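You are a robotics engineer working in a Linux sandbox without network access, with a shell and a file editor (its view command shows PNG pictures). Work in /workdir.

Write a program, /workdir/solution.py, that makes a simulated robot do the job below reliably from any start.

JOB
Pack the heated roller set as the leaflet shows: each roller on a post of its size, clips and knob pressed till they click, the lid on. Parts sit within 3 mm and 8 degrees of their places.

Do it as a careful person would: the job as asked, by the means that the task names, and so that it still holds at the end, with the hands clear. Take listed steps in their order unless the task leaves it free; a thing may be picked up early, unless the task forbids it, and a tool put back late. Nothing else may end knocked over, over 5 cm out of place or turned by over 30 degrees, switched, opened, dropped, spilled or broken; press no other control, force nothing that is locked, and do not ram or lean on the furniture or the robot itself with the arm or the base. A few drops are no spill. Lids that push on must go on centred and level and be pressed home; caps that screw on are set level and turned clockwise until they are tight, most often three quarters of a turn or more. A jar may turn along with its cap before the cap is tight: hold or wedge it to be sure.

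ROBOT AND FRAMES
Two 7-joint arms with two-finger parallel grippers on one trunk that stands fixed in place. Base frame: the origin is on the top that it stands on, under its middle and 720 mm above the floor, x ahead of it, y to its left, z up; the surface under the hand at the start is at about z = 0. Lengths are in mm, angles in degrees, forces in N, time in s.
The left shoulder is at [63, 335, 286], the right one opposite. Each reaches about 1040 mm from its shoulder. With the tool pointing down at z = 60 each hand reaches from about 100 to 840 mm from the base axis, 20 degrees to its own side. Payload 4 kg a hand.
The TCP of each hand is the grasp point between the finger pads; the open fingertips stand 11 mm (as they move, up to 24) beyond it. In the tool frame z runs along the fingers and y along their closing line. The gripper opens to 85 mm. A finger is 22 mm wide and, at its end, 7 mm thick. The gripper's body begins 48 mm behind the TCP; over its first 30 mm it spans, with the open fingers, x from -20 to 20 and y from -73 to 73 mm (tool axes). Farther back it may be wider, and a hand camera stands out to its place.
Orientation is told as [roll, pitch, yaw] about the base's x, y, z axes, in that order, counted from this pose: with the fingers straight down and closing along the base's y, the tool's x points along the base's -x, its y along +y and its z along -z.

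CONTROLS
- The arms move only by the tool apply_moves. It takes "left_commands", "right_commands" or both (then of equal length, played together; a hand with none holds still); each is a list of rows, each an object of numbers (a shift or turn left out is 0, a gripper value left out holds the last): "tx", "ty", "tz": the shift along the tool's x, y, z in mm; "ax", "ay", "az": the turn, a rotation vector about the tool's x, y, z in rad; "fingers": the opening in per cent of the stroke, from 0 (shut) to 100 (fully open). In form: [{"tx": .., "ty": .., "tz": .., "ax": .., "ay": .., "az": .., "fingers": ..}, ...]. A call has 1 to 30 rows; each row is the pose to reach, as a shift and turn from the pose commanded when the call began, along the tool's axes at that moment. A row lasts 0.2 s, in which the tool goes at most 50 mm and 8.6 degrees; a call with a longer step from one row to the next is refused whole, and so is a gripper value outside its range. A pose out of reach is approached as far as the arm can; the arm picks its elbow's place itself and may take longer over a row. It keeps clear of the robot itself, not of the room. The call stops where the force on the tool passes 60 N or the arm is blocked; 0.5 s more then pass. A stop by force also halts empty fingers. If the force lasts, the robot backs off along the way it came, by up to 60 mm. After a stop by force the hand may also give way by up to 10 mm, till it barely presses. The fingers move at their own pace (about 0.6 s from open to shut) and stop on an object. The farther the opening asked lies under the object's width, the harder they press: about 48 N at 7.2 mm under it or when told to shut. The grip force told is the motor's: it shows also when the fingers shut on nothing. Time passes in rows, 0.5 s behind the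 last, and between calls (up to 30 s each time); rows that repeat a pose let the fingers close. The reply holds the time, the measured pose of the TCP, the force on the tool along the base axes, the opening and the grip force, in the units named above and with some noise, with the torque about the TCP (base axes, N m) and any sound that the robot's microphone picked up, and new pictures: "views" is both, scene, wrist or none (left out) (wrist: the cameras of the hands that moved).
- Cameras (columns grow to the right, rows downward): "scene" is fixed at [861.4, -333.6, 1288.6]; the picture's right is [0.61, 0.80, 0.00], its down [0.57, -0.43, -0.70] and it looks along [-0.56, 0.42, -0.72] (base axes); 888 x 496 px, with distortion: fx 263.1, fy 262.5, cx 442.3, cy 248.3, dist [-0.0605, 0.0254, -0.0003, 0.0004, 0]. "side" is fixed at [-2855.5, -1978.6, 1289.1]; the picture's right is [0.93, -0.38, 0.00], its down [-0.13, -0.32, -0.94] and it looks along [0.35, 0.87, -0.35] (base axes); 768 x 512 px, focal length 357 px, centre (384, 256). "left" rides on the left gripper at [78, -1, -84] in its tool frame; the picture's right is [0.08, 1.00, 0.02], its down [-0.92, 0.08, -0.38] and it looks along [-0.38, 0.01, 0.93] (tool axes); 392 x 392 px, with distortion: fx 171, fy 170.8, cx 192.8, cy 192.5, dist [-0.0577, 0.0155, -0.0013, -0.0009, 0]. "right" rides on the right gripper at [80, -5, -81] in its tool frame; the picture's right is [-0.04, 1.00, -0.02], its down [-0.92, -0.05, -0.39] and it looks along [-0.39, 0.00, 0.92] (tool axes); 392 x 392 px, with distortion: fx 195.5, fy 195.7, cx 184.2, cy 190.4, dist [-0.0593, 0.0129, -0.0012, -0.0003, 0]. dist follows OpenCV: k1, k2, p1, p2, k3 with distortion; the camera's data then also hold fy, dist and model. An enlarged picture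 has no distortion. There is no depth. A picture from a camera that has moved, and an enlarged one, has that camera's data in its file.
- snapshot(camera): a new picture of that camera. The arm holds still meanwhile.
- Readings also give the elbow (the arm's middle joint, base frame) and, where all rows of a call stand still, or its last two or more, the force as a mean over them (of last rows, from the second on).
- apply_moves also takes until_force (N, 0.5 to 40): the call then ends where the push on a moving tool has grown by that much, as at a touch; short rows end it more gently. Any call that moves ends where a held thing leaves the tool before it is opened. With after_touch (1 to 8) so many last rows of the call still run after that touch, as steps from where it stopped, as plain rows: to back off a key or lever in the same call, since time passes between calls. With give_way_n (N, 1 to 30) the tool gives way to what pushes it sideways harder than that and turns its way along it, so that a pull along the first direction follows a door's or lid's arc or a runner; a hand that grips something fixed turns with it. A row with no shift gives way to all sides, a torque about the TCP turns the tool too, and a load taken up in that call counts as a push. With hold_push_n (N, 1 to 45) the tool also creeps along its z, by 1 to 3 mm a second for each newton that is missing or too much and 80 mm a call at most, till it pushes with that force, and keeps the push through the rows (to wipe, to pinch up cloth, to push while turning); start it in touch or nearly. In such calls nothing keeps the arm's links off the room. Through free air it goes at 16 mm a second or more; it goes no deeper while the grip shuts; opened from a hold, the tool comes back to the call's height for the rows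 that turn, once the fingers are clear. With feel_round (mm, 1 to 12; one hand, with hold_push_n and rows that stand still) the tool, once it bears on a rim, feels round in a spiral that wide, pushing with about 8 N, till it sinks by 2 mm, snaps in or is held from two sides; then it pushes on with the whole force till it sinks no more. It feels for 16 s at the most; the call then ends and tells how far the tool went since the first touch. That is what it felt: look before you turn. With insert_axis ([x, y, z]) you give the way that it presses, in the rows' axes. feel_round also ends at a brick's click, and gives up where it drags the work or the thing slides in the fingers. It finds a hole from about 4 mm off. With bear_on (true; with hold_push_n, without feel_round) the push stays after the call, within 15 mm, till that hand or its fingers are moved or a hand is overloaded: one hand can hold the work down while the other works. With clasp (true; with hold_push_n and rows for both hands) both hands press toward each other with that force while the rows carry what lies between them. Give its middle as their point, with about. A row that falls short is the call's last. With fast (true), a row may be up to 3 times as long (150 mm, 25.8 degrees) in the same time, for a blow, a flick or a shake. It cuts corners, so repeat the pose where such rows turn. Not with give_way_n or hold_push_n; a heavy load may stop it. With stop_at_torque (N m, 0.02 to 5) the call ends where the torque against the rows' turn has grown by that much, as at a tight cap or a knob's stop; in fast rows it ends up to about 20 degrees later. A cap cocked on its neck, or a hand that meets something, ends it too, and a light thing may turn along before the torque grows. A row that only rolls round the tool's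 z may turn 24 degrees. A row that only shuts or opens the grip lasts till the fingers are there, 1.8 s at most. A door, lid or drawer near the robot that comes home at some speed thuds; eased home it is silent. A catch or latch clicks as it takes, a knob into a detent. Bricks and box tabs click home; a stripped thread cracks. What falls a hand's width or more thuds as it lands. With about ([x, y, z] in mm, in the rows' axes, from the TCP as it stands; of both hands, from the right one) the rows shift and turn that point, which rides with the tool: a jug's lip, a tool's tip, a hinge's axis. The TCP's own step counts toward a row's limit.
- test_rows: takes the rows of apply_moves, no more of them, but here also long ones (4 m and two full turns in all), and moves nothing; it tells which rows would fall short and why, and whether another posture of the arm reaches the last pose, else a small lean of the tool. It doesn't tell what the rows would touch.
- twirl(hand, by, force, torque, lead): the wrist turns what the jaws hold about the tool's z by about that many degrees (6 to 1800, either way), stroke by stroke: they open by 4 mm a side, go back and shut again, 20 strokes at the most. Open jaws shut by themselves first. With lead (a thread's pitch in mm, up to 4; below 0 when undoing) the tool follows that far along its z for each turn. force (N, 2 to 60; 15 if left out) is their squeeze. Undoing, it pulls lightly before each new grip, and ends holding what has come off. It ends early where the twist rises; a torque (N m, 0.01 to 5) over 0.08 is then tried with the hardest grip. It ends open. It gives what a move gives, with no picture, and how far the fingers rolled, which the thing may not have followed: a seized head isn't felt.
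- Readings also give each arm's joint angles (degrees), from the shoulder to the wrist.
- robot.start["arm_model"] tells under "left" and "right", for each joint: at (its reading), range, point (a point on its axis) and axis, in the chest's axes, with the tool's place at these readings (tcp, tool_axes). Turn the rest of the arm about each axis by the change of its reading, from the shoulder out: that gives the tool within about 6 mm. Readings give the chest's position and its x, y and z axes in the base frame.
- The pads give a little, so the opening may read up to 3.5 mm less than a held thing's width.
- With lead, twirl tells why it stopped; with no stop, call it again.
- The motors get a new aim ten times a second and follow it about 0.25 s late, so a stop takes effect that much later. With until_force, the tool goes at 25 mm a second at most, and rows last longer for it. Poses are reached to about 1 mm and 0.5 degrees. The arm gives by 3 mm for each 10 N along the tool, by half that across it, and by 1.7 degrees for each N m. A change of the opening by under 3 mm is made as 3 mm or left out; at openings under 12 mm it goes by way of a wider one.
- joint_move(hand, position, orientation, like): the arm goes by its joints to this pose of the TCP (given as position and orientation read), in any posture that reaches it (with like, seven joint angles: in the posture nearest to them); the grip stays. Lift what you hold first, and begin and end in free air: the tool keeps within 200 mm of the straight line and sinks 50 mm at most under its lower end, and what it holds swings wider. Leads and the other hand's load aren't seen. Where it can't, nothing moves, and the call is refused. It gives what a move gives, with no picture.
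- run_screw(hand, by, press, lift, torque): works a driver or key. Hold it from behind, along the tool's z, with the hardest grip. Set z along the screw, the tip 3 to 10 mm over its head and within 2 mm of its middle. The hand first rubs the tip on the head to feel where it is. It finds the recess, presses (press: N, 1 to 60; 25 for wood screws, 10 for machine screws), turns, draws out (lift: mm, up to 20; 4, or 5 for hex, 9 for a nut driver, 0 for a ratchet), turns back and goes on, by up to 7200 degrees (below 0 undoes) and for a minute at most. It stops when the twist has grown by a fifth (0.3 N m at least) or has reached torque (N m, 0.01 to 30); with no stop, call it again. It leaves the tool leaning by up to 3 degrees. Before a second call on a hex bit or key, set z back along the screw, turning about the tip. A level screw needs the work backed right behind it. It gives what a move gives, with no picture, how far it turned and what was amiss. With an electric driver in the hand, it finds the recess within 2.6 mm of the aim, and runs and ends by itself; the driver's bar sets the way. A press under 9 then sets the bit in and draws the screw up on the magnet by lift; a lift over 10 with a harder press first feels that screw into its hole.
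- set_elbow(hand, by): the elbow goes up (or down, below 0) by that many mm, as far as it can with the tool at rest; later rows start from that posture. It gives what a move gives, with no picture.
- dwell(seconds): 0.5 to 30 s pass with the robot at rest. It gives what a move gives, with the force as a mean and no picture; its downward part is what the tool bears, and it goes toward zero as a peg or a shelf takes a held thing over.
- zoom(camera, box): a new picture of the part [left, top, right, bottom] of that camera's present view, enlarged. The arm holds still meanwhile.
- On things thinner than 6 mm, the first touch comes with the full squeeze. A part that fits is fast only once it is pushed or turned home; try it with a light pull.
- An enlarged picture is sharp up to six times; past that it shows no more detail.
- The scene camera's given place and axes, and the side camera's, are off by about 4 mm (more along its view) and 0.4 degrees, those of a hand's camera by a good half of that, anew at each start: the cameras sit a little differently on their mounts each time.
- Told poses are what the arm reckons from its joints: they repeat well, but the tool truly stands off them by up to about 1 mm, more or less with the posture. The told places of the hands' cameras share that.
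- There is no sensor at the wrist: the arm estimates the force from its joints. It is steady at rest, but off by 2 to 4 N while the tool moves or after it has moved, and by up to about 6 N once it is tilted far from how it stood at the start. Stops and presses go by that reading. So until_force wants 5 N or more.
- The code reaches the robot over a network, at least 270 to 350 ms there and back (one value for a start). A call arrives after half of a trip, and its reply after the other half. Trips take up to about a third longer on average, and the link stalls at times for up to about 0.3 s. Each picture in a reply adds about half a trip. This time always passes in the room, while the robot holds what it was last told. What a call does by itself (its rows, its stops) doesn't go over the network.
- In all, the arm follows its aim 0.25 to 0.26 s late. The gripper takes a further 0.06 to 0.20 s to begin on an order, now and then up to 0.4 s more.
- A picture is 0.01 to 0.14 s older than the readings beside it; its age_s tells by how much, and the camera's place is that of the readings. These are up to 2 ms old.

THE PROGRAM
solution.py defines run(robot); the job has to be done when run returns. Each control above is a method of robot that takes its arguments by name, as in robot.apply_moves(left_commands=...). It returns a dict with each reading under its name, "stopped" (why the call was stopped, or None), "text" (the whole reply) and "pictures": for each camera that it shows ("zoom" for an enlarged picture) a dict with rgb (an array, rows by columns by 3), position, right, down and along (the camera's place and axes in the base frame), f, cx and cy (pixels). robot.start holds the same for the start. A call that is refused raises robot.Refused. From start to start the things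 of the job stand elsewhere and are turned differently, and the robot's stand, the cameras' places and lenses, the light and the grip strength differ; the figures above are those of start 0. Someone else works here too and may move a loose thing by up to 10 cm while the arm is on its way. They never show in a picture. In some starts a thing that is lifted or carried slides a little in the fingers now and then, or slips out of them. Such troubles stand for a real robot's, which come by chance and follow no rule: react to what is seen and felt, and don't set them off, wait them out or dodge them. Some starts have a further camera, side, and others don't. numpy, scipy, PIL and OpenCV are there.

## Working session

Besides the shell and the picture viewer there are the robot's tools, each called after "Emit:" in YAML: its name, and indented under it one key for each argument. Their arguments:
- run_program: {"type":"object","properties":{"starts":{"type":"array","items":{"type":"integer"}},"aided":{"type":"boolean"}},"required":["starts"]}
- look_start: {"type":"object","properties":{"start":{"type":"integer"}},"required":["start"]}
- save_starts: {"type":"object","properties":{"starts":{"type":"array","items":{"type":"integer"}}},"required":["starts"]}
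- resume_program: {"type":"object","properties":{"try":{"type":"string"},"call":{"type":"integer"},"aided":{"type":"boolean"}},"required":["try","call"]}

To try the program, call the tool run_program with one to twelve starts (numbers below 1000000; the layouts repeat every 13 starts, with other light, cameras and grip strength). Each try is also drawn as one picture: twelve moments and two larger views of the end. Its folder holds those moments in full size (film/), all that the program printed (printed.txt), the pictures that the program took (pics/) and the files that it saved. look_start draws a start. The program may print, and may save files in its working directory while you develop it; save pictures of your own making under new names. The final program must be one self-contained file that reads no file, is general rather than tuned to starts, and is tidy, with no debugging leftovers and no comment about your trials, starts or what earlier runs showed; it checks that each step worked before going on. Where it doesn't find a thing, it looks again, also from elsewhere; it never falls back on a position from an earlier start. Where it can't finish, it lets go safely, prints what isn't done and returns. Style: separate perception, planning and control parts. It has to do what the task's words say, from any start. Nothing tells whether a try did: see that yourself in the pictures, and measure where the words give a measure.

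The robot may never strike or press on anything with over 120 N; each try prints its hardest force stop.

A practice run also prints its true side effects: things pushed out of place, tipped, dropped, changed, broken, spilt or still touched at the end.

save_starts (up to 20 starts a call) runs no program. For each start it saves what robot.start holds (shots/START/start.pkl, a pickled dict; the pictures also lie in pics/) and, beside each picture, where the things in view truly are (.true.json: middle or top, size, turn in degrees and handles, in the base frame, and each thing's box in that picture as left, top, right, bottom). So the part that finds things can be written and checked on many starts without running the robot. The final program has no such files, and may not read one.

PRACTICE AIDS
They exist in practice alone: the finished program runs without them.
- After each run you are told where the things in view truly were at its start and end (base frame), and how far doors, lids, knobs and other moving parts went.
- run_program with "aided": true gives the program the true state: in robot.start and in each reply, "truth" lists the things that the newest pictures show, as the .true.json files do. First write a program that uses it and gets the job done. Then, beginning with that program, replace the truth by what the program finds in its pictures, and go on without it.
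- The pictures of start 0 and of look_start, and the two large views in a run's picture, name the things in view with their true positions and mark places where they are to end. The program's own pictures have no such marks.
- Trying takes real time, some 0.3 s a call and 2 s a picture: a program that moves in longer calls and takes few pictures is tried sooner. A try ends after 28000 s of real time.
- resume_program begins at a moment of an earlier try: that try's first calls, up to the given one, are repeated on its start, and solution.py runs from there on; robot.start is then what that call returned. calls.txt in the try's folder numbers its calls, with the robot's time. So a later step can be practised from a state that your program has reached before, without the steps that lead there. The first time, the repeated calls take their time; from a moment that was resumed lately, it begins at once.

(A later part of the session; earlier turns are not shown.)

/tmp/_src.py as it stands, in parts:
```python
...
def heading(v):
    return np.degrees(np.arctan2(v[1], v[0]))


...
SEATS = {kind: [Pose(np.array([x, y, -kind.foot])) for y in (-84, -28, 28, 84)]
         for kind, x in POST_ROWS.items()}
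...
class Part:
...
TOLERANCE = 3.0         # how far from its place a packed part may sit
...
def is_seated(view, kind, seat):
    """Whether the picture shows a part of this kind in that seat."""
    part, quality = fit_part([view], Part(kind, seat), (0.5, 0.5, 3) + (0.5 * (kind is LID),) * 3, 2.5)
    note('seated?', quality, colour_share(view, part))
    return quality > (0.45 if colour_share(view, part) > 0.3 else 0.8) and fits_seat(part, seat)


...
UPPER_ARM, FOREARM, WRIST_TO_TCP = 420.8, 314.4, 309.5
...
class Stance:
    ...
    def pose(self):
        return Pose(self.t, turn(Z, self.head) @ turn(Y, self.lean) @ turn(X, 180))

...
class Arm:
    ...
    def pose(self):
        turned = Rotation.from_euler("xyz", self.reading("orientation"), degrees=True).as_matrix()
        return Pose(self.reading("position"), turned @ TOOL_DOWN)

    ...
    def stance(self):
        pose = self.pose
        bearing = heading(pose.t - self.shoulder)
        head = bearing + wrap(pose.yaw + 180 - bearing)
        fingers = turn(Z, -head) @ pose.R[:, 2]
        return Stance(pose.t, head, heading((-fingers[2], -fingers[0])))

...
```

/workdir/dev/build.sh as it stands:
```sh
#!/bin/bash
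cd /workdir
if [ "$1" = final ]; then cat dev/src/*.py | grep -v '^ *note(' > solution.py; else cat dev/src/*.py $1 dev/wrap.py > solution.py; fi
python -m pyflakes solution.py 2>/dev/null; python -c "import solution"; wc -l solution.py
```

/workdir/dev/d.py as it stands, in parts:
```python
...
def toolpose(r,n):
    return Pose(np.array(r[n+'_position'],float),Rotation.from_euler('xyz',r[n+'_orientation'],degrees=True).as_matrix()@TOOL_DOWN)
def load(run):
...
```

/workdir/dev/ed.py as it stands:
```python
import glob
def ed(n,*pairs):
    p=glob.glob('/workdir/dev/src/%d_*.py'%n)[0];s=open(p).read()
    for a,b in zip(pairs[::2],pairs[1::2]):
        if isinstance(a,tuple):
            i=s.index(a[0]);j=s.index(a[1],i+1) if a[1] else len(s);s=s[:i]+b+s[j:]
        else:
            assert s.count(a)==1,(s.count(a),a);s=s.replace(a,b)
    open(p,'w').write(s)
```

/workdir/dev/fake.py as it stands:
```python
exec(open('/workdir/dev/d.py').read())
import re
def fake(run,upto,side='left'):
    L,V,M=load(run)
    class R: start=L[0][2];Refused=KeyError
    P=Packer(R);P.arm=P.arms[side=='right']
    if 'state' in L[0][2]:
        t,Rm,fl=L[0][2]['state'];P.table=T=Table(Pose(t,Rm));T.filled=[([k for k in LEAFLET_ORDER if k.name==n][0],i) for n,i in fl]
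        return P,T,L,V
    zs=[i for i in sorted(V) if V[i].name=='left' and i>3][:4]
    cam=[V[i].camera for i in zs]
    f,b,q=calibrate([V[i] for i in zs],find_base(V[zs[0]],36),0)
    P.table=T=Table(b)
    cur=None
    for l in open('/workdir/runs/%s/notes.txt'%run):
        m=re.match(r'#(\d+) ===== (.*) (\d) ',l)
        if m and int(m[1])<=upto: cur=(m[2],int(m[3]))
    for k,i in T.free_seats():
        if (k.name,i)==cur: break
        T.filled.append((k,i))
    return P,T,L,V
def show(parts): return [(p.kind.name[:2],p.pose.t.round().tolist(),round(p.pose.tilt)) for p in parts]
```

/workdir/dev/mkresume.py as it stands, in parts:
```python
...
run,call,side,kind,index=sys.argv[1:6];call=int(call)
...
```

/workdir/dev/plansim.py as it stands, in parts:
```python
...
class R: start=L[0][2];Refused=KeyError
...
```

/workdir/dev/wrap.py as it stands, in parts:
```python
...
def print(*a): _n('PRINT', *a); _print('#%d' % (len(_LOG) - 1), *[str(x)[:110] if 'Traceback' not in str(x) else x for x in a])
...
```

```bash
cd /workdir/dev; cat > /tmp/a.py <<'E'
exec(open('/workdir/dev/d.py').read())
import pickle
def feats(r,n):
    p=toolpose(r,n);o=np.array([63,335*(1 if n=='right' else -1),286.])
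    ax=p.R[:,2];s=np.clip((p.t[2]-286)/ax[2],0,WRIST_TO_TCP)
    pts=[p.t,p.t-s*ax,p.t-WRIST_TO_TCP*ax]
    seg=min(np.linalg.norm(p.t-u*ax-o) for u in np.linspace(0,310,32))
    return [round(np.hypot(*(q-o)[:2])) for q in pts]+[round(seg)],p.t.round(),r[n+'_orientation']
ok=[]
for f in sorted(glob.glob('/workdir/runs/0[2-4]*/log.pkl')):
    L=pickle.load(open(f,'rb'));seen=set()
    for i,(nm,kw,r) in enumerate(L):
        if nm=='apply_moves' and 'text' in r:
            n='left' if 'left_commands' in kw else 'right'
            F=feats(r,n)
            if 'other arm' in r['text']:
                k=tuple(np.round(np.array(F[0])/8))
                if k not in seen: print(f[14:-8],i,n,*F,r['left_position'] if n=='right' else r['right_position']);seen.add(k)
            else: ok.append((F[0][1],f[14:-8],i,n,*F))
ok.sort(key=lambda e:e[0]);seen=set()
for e in ok:
    if e[1] not in seen and len(seen)<10: print('ok',e[1:]);seen.add(e[1])
E
python /tmp/a.py; cat plansim.py | head -50
```

```text
022_start1 276 left [313, 177, 79, 115] [247. -82. 172.] [0.1, 50.4, -120.0] [330.3, -479.7, 300.4]
022_start1 278 left [313, 238, 79, 154] [246. -82. 224.] [0.1, 50.4, -120.0] [330.3, -479.7, 300.5]
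022_start1 282 left [313, 240, 81, 157] [247. -82. 224.] [-0.3, 50.0, -120.4] [330.3, -479.7, 300.5]
022_start3 382 left [337, 181, 108, 126] [255. -58. 146.] [0.0, 48.4, -120.2] [329.4, -480.1, 300.1]
022_start3 387 left [327, 183, 92, 121] [249. -66. 165.] [0.2, 50.1, -119.8] [329.5, -480.0, 300.1]
024_start6 17 right [135, 141, 162, 141] [ 78. 201. 170.] [0.1, -14.4, -179.9] [330.5, 479.9, 299.3]
042_start3901 441 right [126, 137, 166, 136] [101. 215. 173.] [0.2, -14.7, -179.9] [330.4, 480.0, 300.4]
042_start3901 575 right [123, 135, 166, 134] [101. 218. 172.] [0.2, -15.0, 179.7] [330.2, 479.4, 299.2]
ok ('022_start6', 566, 'right', [131, 130, 130, 130], array([101., 210., 148.]), [0.1, 0.1, 179.9])
ok ('042_start3903', 301, 'right', [113, 131, 170, 129], array([117., 235., 172.]), [0.2, -15.9, -180.0])
ok ('042_start3910', 621, 'right', [115, 132, 170, 130], array([112., 231., 175.]), [0.2, -16.2, -179.8])
ok ('042_start3901', 578, 'right', [124, 135, 167, 134], array([102., 217., 186.]), [0.1, -15.0, 179.7])
ok ('024_start6', 32, 'right', [135, 141, 163, 141], array([ 78., 201., 170.]), [0.1, -14.7, -179.9])
ok ('022_start3', 425, 'right', [150, 150, 149, 150], array([194., 262., 156.]), [0.1, 0.0, -172.5])
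ok ('029_start6', 224, 'right', [152, 151, 150, 151], array([159., 217., 148.]), [0.3, 0.1, -179.9])
ok ('022_start1', 306, 'right', [152, 152, 152, 152], array([189., 250., 119.]), [0.0, 0.0, -179.6])
ok ('027_start6', 158, 'right', [153, 152, 151, 152], array([119., 193., 148.]), [0.3, 0.1, 180.0])
ok ('028_start6', 27, 'right', [153, 152, 152, 152], array([123., 194., 147.]), [0.2, 0.1, -179.9])
# planning only: can a fallen part be righted?  usage: plansim.py KIND seed [NAME=value ...]
exec(open('fake.py').read())
import pickle,time,os
kind=eval(sys.argv[1]);rng=np.random.default_rng(int(sys.argv[2]))
for a in sys.argv[3:]: exec(a)
L,V,M=load('030_start26')
class R: start=L[0][2];Refused=KeyError
ok=n=0
for run,t,Rm,loose in pickle.load(open('/tmp/tables.pkl','rb')):
    P=Packer(R);P.table=T=Table(Pose(t,Rm))
    T.loose=[Part([k for k in LEAFLET_ORDER if k.name==nm][0],Pose(a,b)) for nm,a,b in loose]
    P.knob_start=T.candidates(KNOB)[0].pose
    o=LEAFLET_ORDER.index(kind)
    T.filled=[(k,i) for k,i in T.free_seats() if LEAFLET_ORDER.index(k)<o]
    T.loose=[p for p in T.loose if LEAFLET_ORDER.index(p.kind)>o]+T.candidates(kind)[2:]
    rest=(kind.rests[1:]+(OVERTURNED,)*(kind is KNOB));Rr=turn(Z,rng.uniform(0,360))@rest[rng.integers(len(rest))]
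    if os.environ.get("OVER"): Rr=turn(Z,rng.uniform(0,360))@OVERTURNED
    q=T.layout((rng.uniform(-100,40),rng.uniform(-255,-165),-BODY_HEIGHT))
    p=Part(kind,Pose(q+kind.rest_height(Rr)*Z,Rr));T.loose.append(p);log=[round(p.pose.tilt)];t0=time.time()
    for i in range(6):
        for arm in P.arms[::-1]:
            P.arm=arm;s=P.spot_for(p)
            if s: break
        if not s: break
        log.append((arm.name[0],T.layout.inverse(s.t)[:2].round().astype(int).tolist(),round(s.tilt)))
        T.loose.remove(p);p=Part(kind,Pose(s.t+rng.normal(0,1,3)*(1,1,.5),turn(Z,rng.normal(0,4))@s.R@turn(Z,0 if kind.jaws else rng.uniform(0,360))));T.loose.append(p)
        if p.upright: break
    n+=1;ok+=p.upright
    print(run,t[:2].round(),p.upright,log,round(time.time()-t0),flush=True)
print(ok,n)
```

```bash
cd /workdir/dev; PYTHONPATH=. python - <<'E'
from ed import ed
ed(4,'''    fingers, wrist = (np.hypot(*(other_arm - at)[:, :2].T).min() for at in (stance.t, stance.pose(-WRIST_TO_TCP * Z)))
    if fingers < 110 or wrist < 150 or abs(stance.head - heading(stance.t - shoulder)) > 155:
        return False
''','''    to_shoulder_level = np.clip((shoulder[2] - stance.t[2]) / np.cos(np.radians(stance.lean)), 0, WRIST_TO_TCP)
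    hand = stance.pose(np.outer((0, to_shoulder_level, WRIST_TO_TCP), -Z))
    room = np.linalg.norm((hand - other_arm[:, None])[..., :2], axis=2)
    if (room < (110, 145, 150)).any() or abs(stance.head - heading(stance.t - shoulder)) > 155:
        return False
''')
ed(3,'''upright on the mat at about this place, if any."""
''','''upright at about this place, on a post or the mat, if any."""
        for seat in (self.base @ seat for seat in SEATS[kind] if kind.bore):
            if np.linalg.norm(seat.t - place) < TOLERANCE and is_seated(view, kind, seat):
                return Part(kind, seat)
''')
E
cat /workdir/runs/042_start3901/printed.txt | head -30; python mkresume.py 042_start3901 428 right CLIP 0 214 147 | tail -1; ./build.sh dev/exp_r.py
```

```text
#52 Setback with the jumbo roller: DROP row 9
#187 Setback with the large roller: DROP row 8
#240 Setback with the large roller: DROP row 11
#299 Setback with the small roller: DROP row 4
#353 Setback with the small roller: DROP row 3
#428 Setback with the clip: DROP row 18
#441 Setback with the clip: the right hand fell short of its aim
#455 Setback with the clip: the right hand fell short of its aim
#468 Setback with the clip: the right hand fell short of its aim
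#481 Setback with the clip: the right hand fell short of its aim
#494 Setback with the clip: the right hand fell short of its aim
#508 Setback with the clip: the right hand fell short of its aim
#521 Setback with the clip: the right hand fell short of its aim
#534 Setback with the clip: the right hand fell short of its aim
#547 Setback with the clip: the right hand fell short of its aim
#562 Setback with the clip: the right hand fell short of its aim
#575 Setback with the clip: the right hand fell short of its aim
#581 Not packed: clip, clip, clip, clip, knob, lid
2211 solution.py
```

Emit:
resume_program:
  try: "042_start3901"
  call: 428
  aided: true

```text
start 3901: the program ran to its end; ended at 1093 s after 63 calls; force stops 0; side effects: none; picture: runs/043_start3901/film.png
truly, at the start (base frame, mm): jumbo heated roller middle [238.0, 438.0, 37.0], turned 168.0 degrees; jumbo heated roller middle [286.0, 331.0, 37.0], turned 121.0 degrees; jumbo heated roller middle [366.0, 429.0, 37.0], turned 161.0 degrees; jumbo heated roller middle [426.0, 436.0, 37.0], turned -50.0 degrees; large heated roller middle [235.0, 339.0, 37.0], turned -76.0 degrees; large heated roller middle [306.0, 440.0, 37.0], turned -121.0 degrees; large heated roller middle [356.0, 317.0, 37.0], turned -107.0 degrees; large heated roller middle [400.0, 331.0, 37.0], turned 155.0 degrees; small heated roller middle [247.0, 386.0, 37.0], turned -8.0 degrees; small heated roller middle [317.0, 384.0, 37.0], turned -74.0 degrees; small heated roller middle [381.0, 388.0, 37.0], turned -84.0 degrees; small heated roller middle [432.0, 384.0, 37.0], turned 53.0 degrees; roller set lid middle [372.0, -250.0, 52.0], turned 90.0 degrees; butterfly clip middle [255.0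, -153.0, 28.0], turned -90.0 degrees; butterfly clip middle [255.0, -202.0, 28.0], turned -90.0 degrees; butterfly clip middle [255.0, -250.0, 28.0], turned -90.0 degrees
truly, at the end (base frame, mm): jumbo heated roller middle [340.0, 182.0, 73.0], turned 88.0 degrees; jumbo heated roller middle [340.0, 125.0, 73.0], turned 80.0 degrees; jumbo heated roller middle [341.0, 69.0, 73.0], turned -179.0 degrees; jumbo heated roller middle [339.0, 237.0, 73.0], turned 91.0 degrees; large heated roller middle [289.0, 237.0, 73.0], turned -96.0 degrees; large heated roller middle [290.0, 180.0, 73.0], turned -75.0 degrees; large heated roller middle [291.0, 124.0, 73.0], turned -127.0 degrees; large heated roller middle [290.0, 69.0, 73.0], turned 156.0 degrees; small heated roller middle [245.0, 181.0, 73.0], turned -9.0 degrees; small heated roller middle [246.0, 237.0, 73.0], turned -59.0 degrees; small heated roller middle [246.0, 69.0, 73.0], turned -83.0 degrees; small heated roller middle [246.0, 125.0, 73.0], turned 114.0 degrees; roller set lid middle [372.0, -250.0, 52.0], turned 90.0 degrees; butterfly clip middle [400.0, -47.0, 21.0], turned 86.0 degrees; butterfly clip middle [191.0, 250.0, 65.0], turned -90.0 degrees; butterfly clip middle [255.0, -250.0, 28.0], turned -90.0 degrees
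#59 result True
```

```bash
cd /workdir/dev; python mkresume.py 042_start3908 119 left LARGE 0 386 140 | tail -1; ./build.sh dev/exp_r.py
```

```text
2211 solution.py
```

Emit:
resume_program:
  try: "042_start3908"
  call: 119
  aided: true

```text
start 3908: the program ran to its end; ended at 450 s after 105 calls; force stops 0; side effects: none; picture: runs/044_start3908/film.png
truly, at the start (base frame, mm): jumbo heated roller middle [239.0, 468.0, 33.0], turned -47.0 degrees; jumbo heated roller middle [328.0, 373.0, 33.0], turned 123.0 degrees; jumbo heated roller middle [369.0, 496.0, 33.0], turned -26.0 degrees; jumbo heated roller middle [430.0, 499.0, 33.0], turned -11.0 degrees; large heated roller middle [259.0, 367.0, 33.0], turned -126.0 degrees; large heated roller middle [311.0, 481.0, 33.0], turned -39.0 degrees; large heated roller middle [374.0, 400.0, 33.0], turned -119.0 degrees; large heated roller middle [470.0, 380.0, 33.0], turned -123.0 degrees; small heated roller middle [281.0, 414.0, 33.0], turned 17.0 degrees; small heated roller middle [311.0, 438.0, 33.0], turned -87.0 degrees; small heated roller middle [371.0, 443.0, 33.0], turned 46.0 degrees; small heated roller middle [427.0, 444.0, 33.0], turned -71.0 degrees; roller set lid middle [490.0, -176.0, 48.0], turned 98.0 degrees; butterfly clip middle [349.0, -102.0, 19.0], turned 112.0 degrees; butterfly clip middle [361.0, -148.0, 19.0], turned 98.0 degrees; butterfly clip middle [376.0, -192.0, 24.0], turned -82.0 degrees
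truly, at the end (base frame, mm): jumbo heated roller middle [393.0, 296.0, 69.0], turned -77.0 degrees; jumbo heated roller middle [400.0, 241.0, 69.0], turned 140.0 degrees; jumbo heated roller middle [409.0, 186.0, 69.0], turned -36.0 degrees; jumbo heated roller middle [416.0, 131.0, 69.0], turned -8.0 degrees; large heated roller middle [259.0, 367.0, 33.0], turned -126.0 degrees; large heated roller middle [311.0, 481.0, 33.0], turned -39.0 degrees; large heated roller middle [374.0, 400.0, 33.0], turned -119.0 degrees; large heated roller middle [366.0, 123.0, 69.0], turned -119.0 degrees; small heated roller middle [281.0, 414.0, 33.0], turned 17.0 degrees; small heated roller middle [311.0, 438.0, 33.0], turned -87.0 degrees; small heated roller middle [371.0, 443.0, 33.0], turned 46.0 degrees; small heated roller middle [427.0, 444.0, 33.0], turned -71.0 degrees; roller set lid middle [490.0, -176.0, 48.0], turned 98.0 degrees; butterfly clip middle [349.0, -102.0, 19.0], turned 112.0 degrees; butterfly clip middle [361.0, -148.0, 19.0], turned 98.0 degrees; butterfly clip middle [376.0, -192.0, 24.0], turned -82.0 degrees
#102 result True
```

```bash
cd /workdir/dev; cp -r src src_bak9; ./build.sh final; cp ../solution.py solution_045.py; grep -n "note(\|_LOG\|truth" ../solution.py; awk '{ if (length>m) m=length } END {print m}' ../solution.py
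```

```text
2133 solution.py
126
```

Emit:
run_program:
  starts: [5200,5201,5202,5203,5204,5205,5206,5207,5208,5209,5210,5211]

```text
start 5200: the program ran to its end; ended at 885 s after 434 calls; force stops 0; side effects: none; picture: runs/045_start5200/film.png
truly, at the start (base frame, mm): jumbo heated roller middle [293.0, 457.0, 42.0], turned -1.0 degrees; jumbo heated roller middle [378.0, 351.0, 42.0], turned -56.0 degrees; jumbo heated roller middle [445.0, 449.0, 42.0], turned 146.0 degrees; jumbo heated roller middle [497.0, 455.0, 42.0], turned 138.0 degrees; large heated roller middle [292.0, 330.0, 42.0], turned -56.0 degrees; large heated roller middle [390.0, 462.0, 42.0], turned 126.0 degrees; large heated roller middle [443.0, 353.0, 42.0], turned 177.0 degrees; large heated roller middle [513.0, 354.0, 42.0], turned -34.0 degrees; small heated roller middle [306.0, 379.0, 42.0], turned -162.0 degrees; small heated roller middle [360.0, 390.0, 42.0], turned -93.0 degrees; small heated roller middle [410.0, 393.0, 42.0], turned -174.0 degrees; small heated roller middle [483.0, 403.0, 42.0], turned 43.0 degrees; roller set lid middle [472.0, -248.0, 57.0], turned 92.0 degrees; butterfly clip middle [349.0, -153.0, 34.0], turned 93.0 degrees; butterfly clip middle [350.0, -203.0, 34.0], turned -88.0 degrees; butterfly clip middle [352.0, -253.0, 34.0], turned -88.0 degrees
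truly, at the end (base frame, mm): jumbo heated roller middle [425.0, 136.0, 78.0], turned -31.0 degrees; jumbo heated roller middle [421.0, 248.0, 78.0], turned -26.0 degrees; jumbo heated roller middle [427.0, 80.0, 78.0], turned 147.0 degrees; jumbo heated roller middle [423.0, 192.0, 78.0], turned 138.0 degrees; large heated roller middle [370.0, 246.0, 78.0], turned -67.0 degrees; large heated roller middle [375.0, 135.0, 78.0], turned 125.0 degrees; large heated roller middle [377.0, 78.0, 78.0], turned 172.0 degrees; large heated roller middle [373.0, 190.0, 78.0], turned 22.0 degrees; small heated roller middle [331.0, 133.0, 78.0], turned -158.0 degrees; small heated roller middle [326.0, 245.0, 78.0], turned -92.0 degrees; small heated roller middle [328.0, 189.0, 78.0], turned -169.0 degrees; small heated roller middle [333.0, 76.0, 78.0], turned 42.0 degrees; roller set lid middle [379.0, 162.0, 93.0], turned 92.0 degrees; butterfly clip middle [274.0, 212.0, 70.0], turned 93.0 degrees; butterfly clip middle [277.0, 124.0, 70.0], turned 91.0 degrees; butterfly clip middle [272.0, 257.0, 70.0], turned -88.0 degrees
Setback with the clip: stopped in row 18 (right hand): the held thing left the tool; the commanded pose is now the measured one
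Setback with the clip: the clip has moved
The set is packed; 5 clicks were heard.

start 5201: the program ran to its end; ended at 789 s after 411 calls; force stops 0; side effects: none; picture: runs/045_start5201/film.png
truly, at the start (base frame, mm): jumbo heated roller middle [238.0, 438.0, 37.0], turned 168.0 degrees; jumbo heated roller middle [286.0, 331.0, 37.0], turned 121.0 degrees; jumbo heated roller middle [366.0, 429.0, 37.0], turned 161.0 degrees; jumbo heated roller middle [426.0, 436.0, 37.0], turned -50.0 degrees; large heated roller middle [235.0, 339.0, 37.0], turned -76.0 degrees; large heated roller middle [306.0, 440.0, 37.0], turned -121.0 degrees; large heated roller middle [356.0, 317.0, 37.0], turned -107.0 degrees; large heated roller middle [400.0, 331.0, 37.0], turned 155.0 degrees; small heated roller middle [247.0, 386.0, 37.0], turned -8.0 degrees; small heated roller middle [317.0, 384.0, 37.0], turned -74.0 degrees; small heated roller middle [381.0, 388.0, 37.0], turned -84.0 degrees; small heated roller middle [432.0, 384.0, 37.0], turned 53.0 degrees; roller set lid middle [372.0, -250.0, 52.0], turned 90.0 degrees; butterfly clip middle [255.0, -153.0, 28.0], turned -90.0 degrees; butterfly clip middle [255.0, -202.0, 28.0], turned -90.0 degrees; butterfly clip middle [255.0, -250.0, 28.0], turned -90.0 degrees
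truly, at the end (base frame, mm): jumbo heated roller middle [339.0, 238.0, 73.0], turned 89.0 degrees; jumbo heated roller middle [339.0, 182.0, 73.0], turned 81.0 degrees; jumbo heated roller middle [339.0, 69.0, 73.0], turned -168.0 degrees; jumbo heated roller middle [339.0, 125.0, 73.0], turned -40.0 degrees; large heated roller middle [289.0, 237.0, 73.0], turned -97.0 degrees; large heated roller middle [290.0, 69.0, 73.0], turned -124.0 degrees; large heated roller middle [290.0, 181.0, 73.0], turned -126.0 degrees; large heated roller middle [290.0, 125.0, 73.0], turned 156.0 degrees; small heated roller middle [245.0, 237.0, 73.0], turned -8.0 degrees; small heated roller middle [246.0, 69.0, 73.0], turned -72.0 degrees; small heated roller middle [245.0, 125.0, 73.0], turned -84.0 degrees; small heated roller middle [245.0, 181.0, 73.0], turned 106.0 degrees; roller set lid middle [294.0, 152.0, 88.0], turned -90.0 degrees; butterfly clip middle [191.0, 251.0, 65.0], turned -90.0 degrees; butterfly clip middle [192.0, 206.0, 65.0], turned -90.0 degrees; butterfly clip middle [192.0, 162.0, 65.0], turned -90.0 degrees
The set is packed; 5 clicks were heard.

start 5202: the program ran to its end; ended at 722 s after 378 calls; force stops 0; side effects: none; picture: runs/045_start5202/film.png
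truly, at the start (base frame, mm): jumbo heated roller middle [217.0, 439.0, 35.0], turned 169.0 degrees; jumbo heated roller middle [297.0, 357.0, 35.0], turned -168.0 degrees; jumbo heated roller middle [320.0, 465.0, 35.0], turned 168.0 degrees; jumbo heated roller middle [374.0, 475.0, 35.0], turned 32.0 degrees; large heated roller middle [218.0, 345.0, 35.0], turned -12.0 degrees; large heated roller middle [268.0, 440.0, 35.0], turned 163.0 degrees; large heated roller middle [353.0, 353.0, 35.0], turned 125.0 degrees; large heated roller middle [396.0, 345.0, 35.0], turned 154.0 degrees; small heated roller middle [200.0, 398.0, 35.0], turned 42.0 degrees; small heated roller middle [299.0, 413.0, 35.0], turned -164.0 degrees; small heated roller middle [335.0, 421.0, 35.0], turned -151.0 degrees; small heated roller middle [384.0, 407.0, 35.0], turned 143.0 degrees; roller set lid middle [428.0, -197.0, 51.0], turned 98.0 degrees; butterfly clip middle [278.0, -122.0, 22.0], turned 109.0 degrees; butterfly clip middle [309.0, -164.0, 26.0], turned 97.0 degrees; butterfly clip middle [300.0, -216.0, 22.0], turned 103.0 degrees
truly, at the end (base frame, mm): jumbo heated roller middle [342.0, 274.0, 71.0], turned 99.0 degrees; jumbo heated roller middle [349.0, 218.0, 71.0], turned 162.0 degrees; jumbo heated roller middle [356.0, 162.0, 71.0], turned 158.0 degrees; jumbo heated roller middle [362.0, 106.0, 71.0], turned 31.0 degrees; large heated roller middle [292.0, 268.0, 71.0], turned -13.0 degrees; large heated roller middle [299.0, 212.0, 71.0], turned 160.0 degrees; large heated roller middle [306.0, 156.0, 71.0], turned 165.0 degrees; large heated roller middle [312.0, 100.0, 71.0], turned 157.0 degrees; small heated roller middle [248.0, 262.0, 71.0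], turned 52.0 degrees; small heated roller middle [263.0, 150.0, 71.0], turned -163.0 degrees; small heated roller middle [256.0, 206.0, 71.0], turned -152.0 degrees; small heated roller middle [269.0, 95.0, 71.0], turned 144.0 degrees; roller set lid middle [308.0, 184.0, 87.0], turned 97.0 degrees; butterfly clip middle [199.0, 225.0, 64.0], turned 97.0 degrees; butterfly clip middle [193.0, 269.0, 64.0], turned 97.0 degrees; butterfly clip middle [204.0, 181.0, 64.0], turned 97.0 degrees
The set is packed; 5 clicks were heard.

start 5203: the program ran to its end; ended at 778 s after 398 calls; force stops 0; side effects: none; picture: runs/045_start5203/film.png
truly, at the start (base frame, mm): jumbo heated roller middle [215.0, 437.0, 32.0], turned 56.0 degrees; jumbo heated roller middle [285.0, 362.0, 32.0], turned -69.0 degrees; jumbo heated roller middle [342.0, 457.0, 32.0], turned 170.0 degrees; jumbo heated roller middle [391.0, 470.0, 32.0], turned -12.0 degrees; large heated roller middle [210.0, 354.0, 32.0], turned 26.0 degrees; large heated roller middle [259.0, 467.0, 32.0], turned -5.0 degrees; large heated roller middle [359.0, 350.0, 32.0], turned 91.0 degrees; large heated roller middle [401.0, 352.0, 32.0], turned 116.0 degrees; small heated roller middle [227.0, 391.0, 32.0], turned 178.0 degrees; small heated roller middle [267.0, 416.0, 32.0], turned -147.0 degrees; small heated roller middle [322.0, 417.0, 32.0], turned -85.0 degrees; small heated roller middle [409.0, 408.0, 32.0], turned 154.0 degrees; roller set lid middle [435.0, -200.0, 47.0], turned 98.0 degrees; butterfly clip middle [309.0, -130.0, 23.0], turned -83.0 degrees; butterfly clip middle [315.0, -178.0, 23.0], turned 97.0 degrees; butterfly clip middle [321.0, -226.0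, 23.0], turned -83.0 degrees
truly, at the end (base frame, mm): jumbo heated roller middle [343.0, 269.0, 68.0], turned -45.0 degrees; jumbo heated roller middle [350.0, 213.0, 68.0], turned -99.0 degrees; jumbo heated roller middle [357.0, 157.0, 68.0], turned 131.0 degrees; jumbo heated roller middle [365.0, 102.0, 68.0], turned -12.0 degrees; large heated roller middle [293.0, 262.0, 68.0], turned -15.0 degrees; large heated roller middle [301.0, 206.0, 68.0], turned -6.0 degrees; large heated roller middle [308.0, 151.0, 68.0], turned 101.0 degrees; large heated roller middle [316.0, 95.0, 68.0], turned 113.0 degrees; small heated roller middle [250.0, 257.0, 68.0], turned 178.0 degrees; small heated roller middle [257.0, 201.0, 68.0], turned -148.0 degrees; small heated roller middle [272.0, 89.0, 68.0], turned -85.0 degrees; small heated roller middle [265.0, 145.0, 68.0], turned 173.0 degrees; roller set lid middle [310.0, 179.0, 83.0], turned 98.0 degrees; butterfly clip middle [207.0, 175.0, 60.0], turned -83.0 degrees; butterfly clip middle [201.0, 219.0, 60.0], turned 97.0 degrees; butterfly clip middle [195.0, 263.0, 60.0], turned -82.0 degrees
Setback with the jumbo roller: the jumbo roller has moved
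The set is packed; 5 clicks were heard.

start 5204: the program ran to its end; ended at 787 s after 386 calls; force stops 0; side effects: none; picture: runs/045_start5204/film.png
truly, at the start (base frame, mm): jumbo heated roller middle [223.0, 446.0, 41.0], turned -6.0 degrees; jumbo heated roller middle [276.0, 351.0, 41.0], turned 108.0 degrees; jumbo heated roller middle [349.0, 458.0, 41.0], turned 72.0 degrees; jumbo heated roller middle [405.0, 470.0, 41.0], turned 28.0 degrees; large heated roller middle [214.0, 364.0, 41.0], turned 80.0 degrees; large heated roller middle [304.0, 459.0, 41.0], turned 148.0 degrees; large heated roller middle [348.0, 354.0, 41.0], turned 175.0 degrees; large heated roller middle [403.0, 348.0, 41.0], turned -80.0 degrees; small heated roller middle [232.0, 403.0, 41.0], turned 169.0 degrees; small heated roller middle [295.0, 407.0, 41.0], turned 115.0 degrees; small heated roller middle [340.0, 401.0, 41.0], turned -176.0 degrees; small heated roller middle [437.0, 409.0, 41.0], turned 117.0 degrees; roller set lid middle [414.0, -229.0, 56.0], turned 94.0 degrees; butterfly clip middle [289.0, -138.0, 33.0], turned 94.0 degrees; butterfly clip middle [292.0, -188.0, 33.0], turned -86.0 degrees; butterfly clip middle [296.0, -237.0, 33.0], turned -86.0 degrees
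truly, at the end (base frame, mm): jumbo heated roller middle [348.0, 263.0, 77.0], turned -107.0 degrees; jumbo heated roller middle [353.0, 207.0, 77.0], turned 68.0 degrees; jumbo heated roller middle [360.0, 95.0, 77.0], turned 71.0 degrees; jumbo heated roller middle [356.0, 151.0, 77.0], turned -2.0 degrees; large heated roller middle [299.0, 260.0, 77.0], turned 60.0 degrees; large heated roller middle [307.0, 147.0, 77.0], turned 148.0 degrees; large heated roller middle [303.0, 203.0, 77.0], turned -164.0 degrees; large heated roller middle [310.0, 91.0, 77.0], turned -80.0 degrees; small heated roller middle [259.0, 200.0, 77.0], turned 169.0 degrees; small heated roller middle [263.0, 144.0, 77.0], turned 114.0 degrees; small heated roller middle [266.0, 88.0, 77.0], turned -175.0 degrees; small heated roller middle [255.0, 256.0, 77.0], turned -155.0 degrees; roller set lid middle [309.0, 175.0, 92.0], turned 94.0 degrees; butterfly clip middle [209.0, 133.0, 69.0], turned 94.0 degrees; butterfly clip middle [206.0, 178.0, 69.0], turned -86.0 degrees; butterfly clip middle [200.0, 266.0, 69.0], turned -86.0 degrees
The set is packed; 5 clicks were heard.

start 5205: the program ran to its end; ended at 753 s after 392 calls; force stops 0; side effects: none; picture: runs/045_start5205/film.png
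truly, at the start (base frame, mm): jumbo heated roller middle [270.0, 441.0, 40.0], turned 107.0 degrees; jumbo heated roller middle [361.0, 341.0, 40.0], turned -16.0 degrees; jumbo heated roller middle [393.0, 451.0, 40.0], turned 137.0 degrees; jumbo heated roller middle [463.0, 443.0, 40.0], turned 134.0 degrees; large heated roller middle [286.0, 351.0, 40.0], turned -176.0 degrees; large heated roller middle [344.0, 452.0, 40.0], turned 122.0 degrees; large heated roller middle [433.0, 343.0, 40.0], turned -22.0 degrees; large heated roller middle [487.0, 333.0, 40.0], turned -173.0 degrees; small heated roller middle [311.0, 394.0, 40.0], turned 34.0 degrees; small heated roller middle [376.0, 391.0, 40.0], turned -136.0 degrees; small heated roller middle [422.0, 389.0, 40.0], turned 153.0 degrees; small heated roller middle [459.0, 391.0, 40.0], turned -87.0 degrees; roller set lid middle [477.0, -221.0, 56.0], turned 94.0 degrees; butterfly clip middle [356.0, -135.0, 31.0], turned 94.0 degrees; butterfly clip middle [359.0, -183.0, 31.0], turned 93.0 degrees; butterfly clip middle [340.0, -226.0, 27.0], turned 90.0 degrees
truly, at the end (base frame, mm): jumbo heated roller middle [412.0, 256.0, 76.0], turned 77.0 degrees; jumbo heated roller middle [421.0, 144.0, 76.0], turned -56.0 degrees; jumbo heated roller middle [425.0, 88.0, 76.0], turned 137.0 degrees; jumbo heated roller middle [417.0, 200.0, 76.0], turned 84.0 degrees; large heated roller middle [363.0, 252.0, 76.0], turned -176.0 degrees; large heated roller middle [375.0, 84.0, 76.0], turned 120.0 degrees; large heated roller middle [367.0, 196.0, 76.0], turned -2.0 degrees; large heated roller middle [371.0, 140.0, 76.0], turned -156.0 degrees; small heated roller middle [327.0, 137.0, 76.0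], turned 33.0 degrees; small heated roller middle [332.0, 81.0, 76.0], turned -136.0 degrees; small heated roller middle [323.0, 193.0, 76.0], turned 154.0 degrees; small heated roller middle [318.0, 249.0, 76.0], turned -86.0 degrees; roller set lid middle [374.0, 168.0, 92.0], turned 94.0 degrees; butterfly clip middle [267.0, 214.0, 69.0], turned 94.0 degrees; butterfly clip middle [274.0, 126.0, 69.0], turned 95.0 degrees; butterfly clip middle [270.0, 170.0, 69.0], turned 95.0 degrees
The set is packed; 5 clicks were heard.

start 5206: the program ran to its end; ended at 768 s after 411 calls; force stops 0; side effects: none; picture: runs/045_start5206/film.png
truly, at the start (base frame, mm): jumbo heated roller middle [257.0, 428.0, 36.0], turned 161.0 degrees; jumbo heated roller middle [315.0, 327.0, 36.0], turned 3.0 degrees; jumbo heated roller middle [354.0, 433.0, 36.0], turned -140.0 degrees; jumbo heated roller middle [415.0, 426.0, 36.0], turned 108.0 degrees; large heated roller middle [234.0, 312.0, 36.0], turned 159.0 degrees; large heated roller middle [310.0, 421.0, 36.0], turned -128.0 degrees; large heated roller middle [370.0, 323.0, 36.0], turned -59.0 degrees; large heated roller middle [413.0, 323.0, 36.0], turned -136.0 degrees; small heated roller middle [236.0, 360.0, 36.0], turned 51.0 degrees; small heated roller middle [290.0, 368.0, 36.0], turned 88.0 degrees; small heated roller middle [348.0, 364.0, 36.0], turned 125.0 degrees; small heated roller middle [420.0, 366.0, 36.0], turned 137.0 degrees; roller set lid middle [370.0, -249.0, 51.0], turned 90.0 degrees; butterfly clip middle [240.0, -145.0, 22.0], turned 85.0 degrees; butterfly clip middle [256.0, -200.0, 27.0], turned -90.0 degrees; butterfly clip middle [237.0, -238.0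, 22.0], turned -86.0 degrees
truly, at the end (base frame, mm): jumbo heated roller middle [346.0, 232.0, 72.0], turned 118.0 degrees; jumbo heated roller middle [345.0, 120.0, 72.0], turned -37.0 degrees; jumbo heated roller middle [345.0, 176.0, 72.0], turned -180.0 degrees; jumbo heated roller middle [344.0, 63.0, 72.0], turned 108.0 degrees; large heated roller middle [296.0, 232.0, 72.0], turned -153.0 degrees; large heated roller middle [295.0, 64.0, 72.0], turned -128.0 degrees; large heated roller middle [295.0, 120.0, 72.0], turned -50.0 degrees; large heated roller middle [295.0, 176.0, 72.0], turned -166.0 degrees; small heated roller middle [251.0, 233.0, 72.0], turned 52.0 degrees; small heated roller middle [251.0, 177.0, 72.0], turned 88.0 degrees; small heated roller middle [251.0, 64.0, 72.0], turned 124.0 degrees; small heated roller middle [251.0, 121.0, 72.0], turned 136.0 degrees; roller set lid middle [300.0, 147.0, 87.0], turned -90.0 degrees; butterfly clip middle [197.0, 247.0, 64.0], turned 90.0 degrees; butterfly clip middle [197.0, 202.0, 64.0], turned -91.0 degrees; butterfly clip middle [197.0, 158.0, 64.0], turned -91.0 degrees
Setback with the clip: the clip has moved
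The set is packed; 5 clicks were heard.

start 5207: the program ran to its end; ended at 859 s after 452 calls; force stops 0; side effects: none; picture: runs/045_start5207/film.png
truly, at the start (base frame, mm): jumbo heated roller middle [229.0, 434.0, 35.0], turned 166.0 degrees; jumbo heated roller middle [306.0, 354.0, 35.0], turned 57.0 degrees; jumbo heated roller middle [368.0, 448.0, 35.0], turned 59.0 degrees; jumbo heated roller middle [442.0, 462.0, 35.0], turned -152.0 degrees; large heated roller middle [248.0, 360.0, 35.0], turned 150.0 degrees; large heated roller middle [292.0, 448.0, 35.0], turned 39.0 degrees; large heated roller middle [361.0, 358.0, 35.0], turned 77.0 degrees; large heated roller middle [419.0, 349.0, 35.0], turned -96.0 degrees; small heated roller middle [269.0, 412.0, 35.0], turned -27.0 degrees; small heated roller middle [332.0, 406.0, 35.0], turned -74.0 degrees; small heated roller middle [368.0, 400.0, 35.0], turned -37.0 degrees; small heated roller middle [427.0, 418.0, 35.0], turned -174.0 degrees; roller set lid middle [423.0, -232.0, 51.0], turned 93.0 degrees; butterfly clip middle [299.0, -141.0, 27.0], turned 93.0 degrees; butterfly clip middle [302.0, -190.0, 27.0], turned -87.0 degrees; butterfly clip middle [305.0, -239.0, 27.0], turned 93.0 degrees
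truly, at the end (base frame, mm): jumbo heated roller middle [362.0, 258.0, 71.0], turned 125.0 degrees; jumbo heated roller middle [372.0, 90.0, 71.0], turned 58.0 degrees; jumbo heated roller middle [369.0, 146.0, 71.0], turned 33.0 degrees; jumbo heated roller middle [365.0, 202.0, 71.0], turned 127.0 degrees; large heated roller middle [312.0, 255.0, 71.0], turned 152.0 degrees; large heated roller middle [319.0, 143.0, 71.0], turned 27.0 degrees; large heated roller middle [316.0, 200.0, 71.0], turned 47.0 degrees; large heated roller middle [322.0, 87.0, 71.0], turned -96.0 degrees; small heated roller middle [268.0, 253.0, 71.0], turned -26.0 degrees; small heated roller middle [272.0, 197.0, 71.0], turned -72.0 degrees; small heated roller middle [276.0, 141.0, 71.0], turned -37.0 degrees; small heated roller middle [278.0, 85.0, 71.0], turned -173.0 degrees; roller set lid middle [323.0, 171.0, 87.0], turned 93.0 degrees; butterfly clip middle [214.0, 264.0, 64.0], turned 94.0 degrees; butterfly clip middle [219.0, 175.0, 64.0], turned -86.0 degrees; butterfly clip middle [217.0, 219.0, 64.0], turned 93.0 degrees
Setback with the jumbo roller: the jumbo roller has moved
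Setback with the clip: the clip is not where it seemed to be
The set is packed; 5 clicks were heard.

start 5208: the program ran to its end; ended at 751 s after 393 calls; force stops 0; side effects: none; picture: runs/045_start5208/film.png
truly, at the start (base frame, mm): jumbo heated roller middle [239.0, 468.0, 33.0], turned -47.0 degrees; jumbo heated roller middle [328.0, 373.0, 33.0], turned 123.0 degrees; jumbo heated roller middle [369.0, 496.0, 33.0], turned -26.0 degrees; jumbo heated roller middle [430.0, 499.0, 33.0], turned -11.0 degrees; large heated roller middle [259.0, 367.0, 33.0], turned -126.0 degrees; large heated roller middle [311.0, 481.0, 33.0], turned -39.0 degrees; large heated roller middle [374.0, 400.0, 33.0], turned -119.0 degrees; large heated roller middle [470.0, 380.0, 33.0], turned -123.0 degrees; small heated roller middle [281.0, 414.0, 33.0], turned 17.0 degrees; small heated roller middle [311.0, 438.0, 33.0], turned -87.0 degrees; small heated roller middle [371.0, 443.0, 33.0], turned 46.0 degrees; small heated roller middle [427.0, 444.0, 33.0], turned -71.0 degrees; roller set lid middle [490.0, -176.0, 48.0], turned 98.0 degrees; butterfly clip middle [349.0, -102.0, 19.0], turned 112.0 degrees; butterfly clip middle [361.0, -148.0, 19.0], turned 98.0 degrees; butterfly clip middle [376.0, -192.0, 24.0], turned -82.0 degrees
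truly, at the end (base frame, mm): jumbo heated roller middle [392.0, 297.0, 69.0], turned -77.0 degrees; jumbo heated roller middle [408.0, 186.0, 69.0], turned 92.0 degrees; jumbo heated roller middle [399.0, 242.0, 69.0], turned -26.0 degrees; jumbo heated roller middle [416.0, 130.0, 69.0], turned -11.0 degrees; large heated roller middle [342.0, 290.0, 69.0], turned -125.0 degrees; large heated roller middle [359.0, 179.0, 69.0], turned 1.0 degrees; large heated roller middle [350.0, 235.0, 69.0], turned -79.0 degrees; large heated roller middle [366.0, 123.0, 69.0], turned -98.0 degrees; small heated roller middle [299.0, 284.0, 69.0], turned 19.0 degrees; small heated roller middle [323.0, 117.0, 69.0], turned -87.0 degrees; small heated roller middle [306.0, 228.0, 69.0], turned 46.0 degrees; small heated roller middle [315.0, 173.0, 69.0], turned -70.0 degrees; roller set lid middle [360.0, 208.0, 84.0], turned 98.0 degrees; butterfly clip middle [250.0, 246.0, 61.0], turned 98.0 degrees; butterfly clip middle [244.0, 290.0, 61.0], turned 98.0 degrees; butterfly clip middle [256.0, 202.0, 61.0], turned -82.0 degrees
The set is packed; 5 clicks were heard.

start 5209: the program ran to its end; ended at 744 s after 389 calls; force stops 0; side effects: none; picture: runs/045_start5209/film.png
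truly, at the start (base frame, mm): jumbo heated roller middle [350.0, 384.0, 35.0], turned -68.0 degrees; jumbo heated roller middle [386.0, 295.0, 35.0], turned -62.0 degrees; jumbo heated roller middle [454.0, 389.0, 35.0], turned -138.0 degrees; jumbo heated roller middle [505.0, 397.0, 35.0], turned -150.0 degrees; large heated roller middle [327.0, 308.0, 35.0], turned 98.0 degrees; large heated roller middle [398.0, 383.0, 35.0], turned 40.0 degrees; large heated roller middle [441.0, 285.0, 35.0], turned 128.0 degrees; large heated roller middle [530.0, 285.0, 35.0], turned -49.0 degrees; small heated roller middle [359.0, 343.0, 35.0], turned 77.0 degrees; small heated roller middle [415.0, 337.0, 35.0], turned 49.0 degrees; small heated roller middle [459.0, 347.0, 35.0], turned -178.0 degrees; small heated roller middle [504.0, 343.0, 35.0], turned -161.0 degrees; roller set lid middle [442.0, -264.0, 51.0], turned 87.0 degrees; butterfly clip middle [323.0, -164.0, 22.0], turned 75.0 degrees; butterfly clip middle [314.0, -213.0, 22.0], turned 99.0 degrees; butterfly clip middle [331.0, -258.0, 26.0], turned 86.0 degrees
truly, at the end (base frame, mm): jumbo heated roller middle [434.0, 95.0, 71.0], turned -7.0 degrees; jumbo heated roller middle [437.0, 151.0, 71.0], turned -37.0 degrees; jumbo heated roller middle [440.0, 207.0, 71.0], turned -69.0 degrees; jumbo heated roller middle [432.0, 39.0, 71.0], turned -152.0 degrees; large heated roller middle [381.0, 42.0, 71.0], turned 99.0 degrees; large heated roller middle [385.0, 98.0, 71.0], turned 51.0 degrees; large heated roller middle [391.0, 210.0, 71.0], turned 166.0 degrees; large heated roller middle [387.0, 154.0, 71.0], turned -9.0 degrees; small heated roller middle [344.0, 156.0, 71.0], turned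 75.0 degrees; small heated roller middle [346.0, 212.0, 71.0], turned 49.0 degrees; small heated roller middle [338.0, 45.0, 71.0], turned -178.0 degrees; small heated roller middle [340.0, 100.0, 71.0], turned -161.0 degrees; roller set lid middle [391.0, 125.0, 87.0], turned 87.0 degrees; butterfly clip middle [294.0, 229.0, 64.0], turned 87.0 degrees; butterfly clip middle [291.0, 184.0, 64.0], turned -92.0 degrees; butterfly clip middle [287.0, 96.0, 64.0], turned 87.0 degrees
The set is packed; 5 clicks were heard.

start 5210: the program ran to its end; ended at 766 s after 402 calls; force stops 0; side effects: none; picture: runs/045_start5210/film.png
truly, at the start (base frame, mm): jumbo heated roller middle [260.0, 423.0, 39.0], turned 88.0 degrees; jumbo heated roller middle [312.0, 329.0, 39.0], turned -154.0 degrees; jumbo heated roller middle [381.0, 429.0, 39.0], turned 140.0 degrees; jumbo heated roller middle [444.0, 408.0, 39.0], turned 77.0 degrees; large heated roller middle [234.0, 318.0, 39.0], turned -10.0 degrees; large heated roller middle [323.0, 433.0, 39.0], turned -107.0 degrees; large heated roller middle [375.0, 311.0, 39.0], turned 71.0 degrees; large heated roller middle [446.0, 299.0, 39.0], turned 83.0 degrees; small heated roller middle [264.0, 358.0, 39.0], turned -38.0 degrees; small heated roller middle [325.0, 378.0, 39.0], turned -11.0 degrees; small heated roller middle [391.0, 365.0, 39.0], turned -8.0 degrees; small heated roller middle [428.0, 363.0, 39.0], turned 31.0 degrees; roller set lid middle [377.0, -255.0, 55.0], turned 87.0 degrees; butterfly clip middle [262.0, -157.0, 31.0], turned -90.0 degrees; butterfly clip middle [261.0, -205.0, 31.0], turned -90.0 degrees; butterfly clip middle [261.0, -254.0, 31.0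], turned -90.0 degrees
truly, at the end (base frame, mm): jumbo heated roller middle [352.0, 230.0, 75.0], turned 47.0 degrees; jumbo heated roller middle [351.0, 118.0, 75.0], turned 146.0 degrees; jumbo heated roller middle [350.0, 62.0, 75.0], turned 140.0 degrees; jumbo heated roller middle [351.0, 174.0, 75.0], turned -4.0 degrees; large heated roller middle [302.0, 230.0, 75.0], turned -12.0 degrees; large heated roller middle [299.0, 63.0, 75.0], turned -111.0 degrees; large heated roller middle [301.0, 119.0, 75.0], turned 51.0 degrees; large heated roller middle [301.0, 174.0, 75.0], turned 130.0 degrees; small heated roller middle [257.0, 231.0, 75.0], turned -38.0 degrees; small heated roller middle [256.0, 63.0, 75.0], turned -12.0 degrees; small heated roller middle [256.0, 120.0, 75.0], turned -9.0 degrees; small heated roller middle [256.0, 175.0, 75.0], turned 23.0 degrees; roller set lid middle [305.0, 148.0, 91.0], turned 90.0 degrees; butterfly clip middle [203.0, 246.0, 68.0], turned -91.0 degrees; butterfly clip middle [203.0, 157.0, 68.0], turned -90.0 degrees; butterfly clip middle [203.0, 201.0, 68.0], turned -90.0 degrees
The set is packed; 5 clicks were heard.

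start 5211: the program ran to its end; ended at 748 s after 398 calls; force stops 0; side effects: none; picture: runs/045_start5211/film.png
truly, at the start (base frame, mm): jumbo heated roller middle [245.0, 410.0, 40.0], turned 116.0 degrees; jumbo heated roller middle [286.0, 317.0, 40.0], turned -67.0 degrees; jumbo heated roller middle [385.0, 406.0, 40.0], turned 71.0 degrees; jumbo heated roller middle [432.0, 424.0, 40.0], turned 80.0 degrees; large heated roller middle [236.0, 320.0, 40.0], turned 118.0 degrees; large heated roller middle [329.0, 419.0, 40.0], turned 40.0 degrees; large heated roller middle [362.0, 322.0, 40.0], turned -152.0 degrees; large heated roller middle [429.0, 322.0, 40.0], turned 5.0 degrees; small heated roller middle [229.0, 360.0, 40.0], turned 81.0 degrees; small heated roller middle [326.0, 353.0, 40.0], turned 139.0 degrees; small heated roller middle [361.0, 366.0, 40.0], turned 107.0 degrees; small heated roller middle [426.0, 362.0, 40.0], turned -101.0 degrees; roller set lid middle [367.0, -277.0, 55.0], turned 87.0 degrees; butterfly clip middle [252.0, -176.0, 32.0], turned -92.0 degrees; butterfly clip middle [250.0, -225.0, 32.0], turned -92.0 degrees; butterfly clip middle [249.0, -274.0, 32.0], turned -93.0 degrees
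truly, at the end (base frame, mm): jumbo heated roller middle [350.0, 216.0, 76.0], turned 68.0 degrees; jumbo heated roller middle [348.0, 160.0, 76.0], turned -37.0 degrees; jumbo heated roller middle [346.0, 104.0, 76.0], turned 93.0 degrees; jumbo heated roller middle [344.0, 47.0, 76.0], turned 80.0 degrees; large heated roller middle [300.0, 217.0, 76.0], turned 158.0 degrees; large heated roller middle [294.0, 49.0, 76.0], turned 40.0 degrees; large heated roller middle [296.0, 105.0, 76.0], turned -113.0 degrees; large heated roller middle [298.0, 161.0, 76.0], turned 56.0 degrees; small heated roller middle [256.0, 218.0, 76.0], turned 81.0 degrees; small heated roller middle [253.0, 106.0, 76.0], turned 139.0 degrees; small heated roller middle [254.0, 162.0, 76.0], turned 112.0 degrees; small heated roller middle [251.0, 50.0, 76.0], turned -106.0 degrees; roller set lid middle [303.0, 133.0, 91.0], turned 89.0 degrees; butterfly clip middle [202.0, 234.0, 68.0], turned -92.0 degrees; butterfly clip middle [201.0, 189.0, 68.0], turned -92.0 degrees; butterfly clip middle [200.0, 145.0, 68.0], turned -91.0 degrees
The set is packed; 5 clicks were heard.
```

```bash
cd /workdir; cat dev/ends.py; python dev/ends.py 045 4; ls runs/045_start5200 runs/045_start5200/film; cat runs/045_start5200/printed.txt; sed -n 1,75p dev/src/1_models.py | grep -n "SEATS\|POST_ROWS\|RAIL\|PIN" ; grep -n "^SEATS" -A8 dev/src/1_models.py; grep -n "^POST_ROWS\|^RAIL_X\|^PIN\|^POST_" dev/src/1_models.py
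```

```text
# montage of each run's last views: knob seated, lid seated
exec(open('/workdir/dev/d.py').read())
ims=[]
for run in sorted(glob.glob('/workdir/runs/%s_*'%sys.argv[1])):
    f=sorted(glob.glob(run+'/pics/*.png'))
    for g in (f[-1],):
        im=cv2.imread(g);cv2.putText(im,run.split('_')[-1],(4,16),0,0.55,(0,255,255),2);ims.append(im)
sheet(ims,int(sys.argv[2]))
runs/045_start5200:
calls.txt
film
film.png
pics
printed.txt
solution.py

runs/045_start5200/film:
00_0s.png
01_42s.png
02_70s.png
03_117s.png
04_163s.png
05_207s.png
06_290s.png
07_362s.png
08_505s.png
09_717s.png
10_795s.png
11_885s.png
Setback with the clip: stopped in row 18 (right hand): the held thing left the tool; the commanded pose is now the measured one
Setback with the clip: the clip has moved
The set is packed; 5 clicks were heard.
192:SEATS = {kind: [Pose(np.array([x, y, -kind.foot])) for y in (-84, -28, 28, 84)]
193-         for kind, x in POST_ROWS.items()}
194:SEATS[CLIP] = [Pose(np.array([RAIL_X, y, RAIL_HEIGHT + 3.0])) for y in SLOTS_Y]
195:SEATS[KNOB] = [Pose(PIN + (1.0 - KNOB.foot) * Z)]
196:SEATS[LID] = [Pose((-0.4 - LID.foot) * Z)]
197-
198-# Room to leave: for the leaflet, which leans back behind the base, and for the robot's own stand.
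199-LEAFLET_X, LEAFLET_Y, LEAFLET_HEIGHT, LEAFLET_SLOPE = 165, (-150, 330), 260, 0.5
200-STAND_REACH = 130
201-MAT_X, MAT_Y = (-80, 121), (-440, 281)      # the part of the mat on which things may be set aside
202-RIDGE_HEIGHT = 20.0
203-
204-
187:POST_HEIGHT, POST_TAPER = 49.4, 2.3
188:RAIL_X, RAIL_Y, RAIL_HEIGHT, BLOCK_HEIGHT = -103.0, (-64, 126), 19.6, 23.6
190:PIN, PIN_PROFILE = np.array([-103.0, -98.0, 0.0]), [(3, -0.4), (3, 9.4), (2.35, 10.4)]
191:POST_ROWS = {JUMBO: 45.0, LARGE: -5.0, SMALL: -49.0}
```

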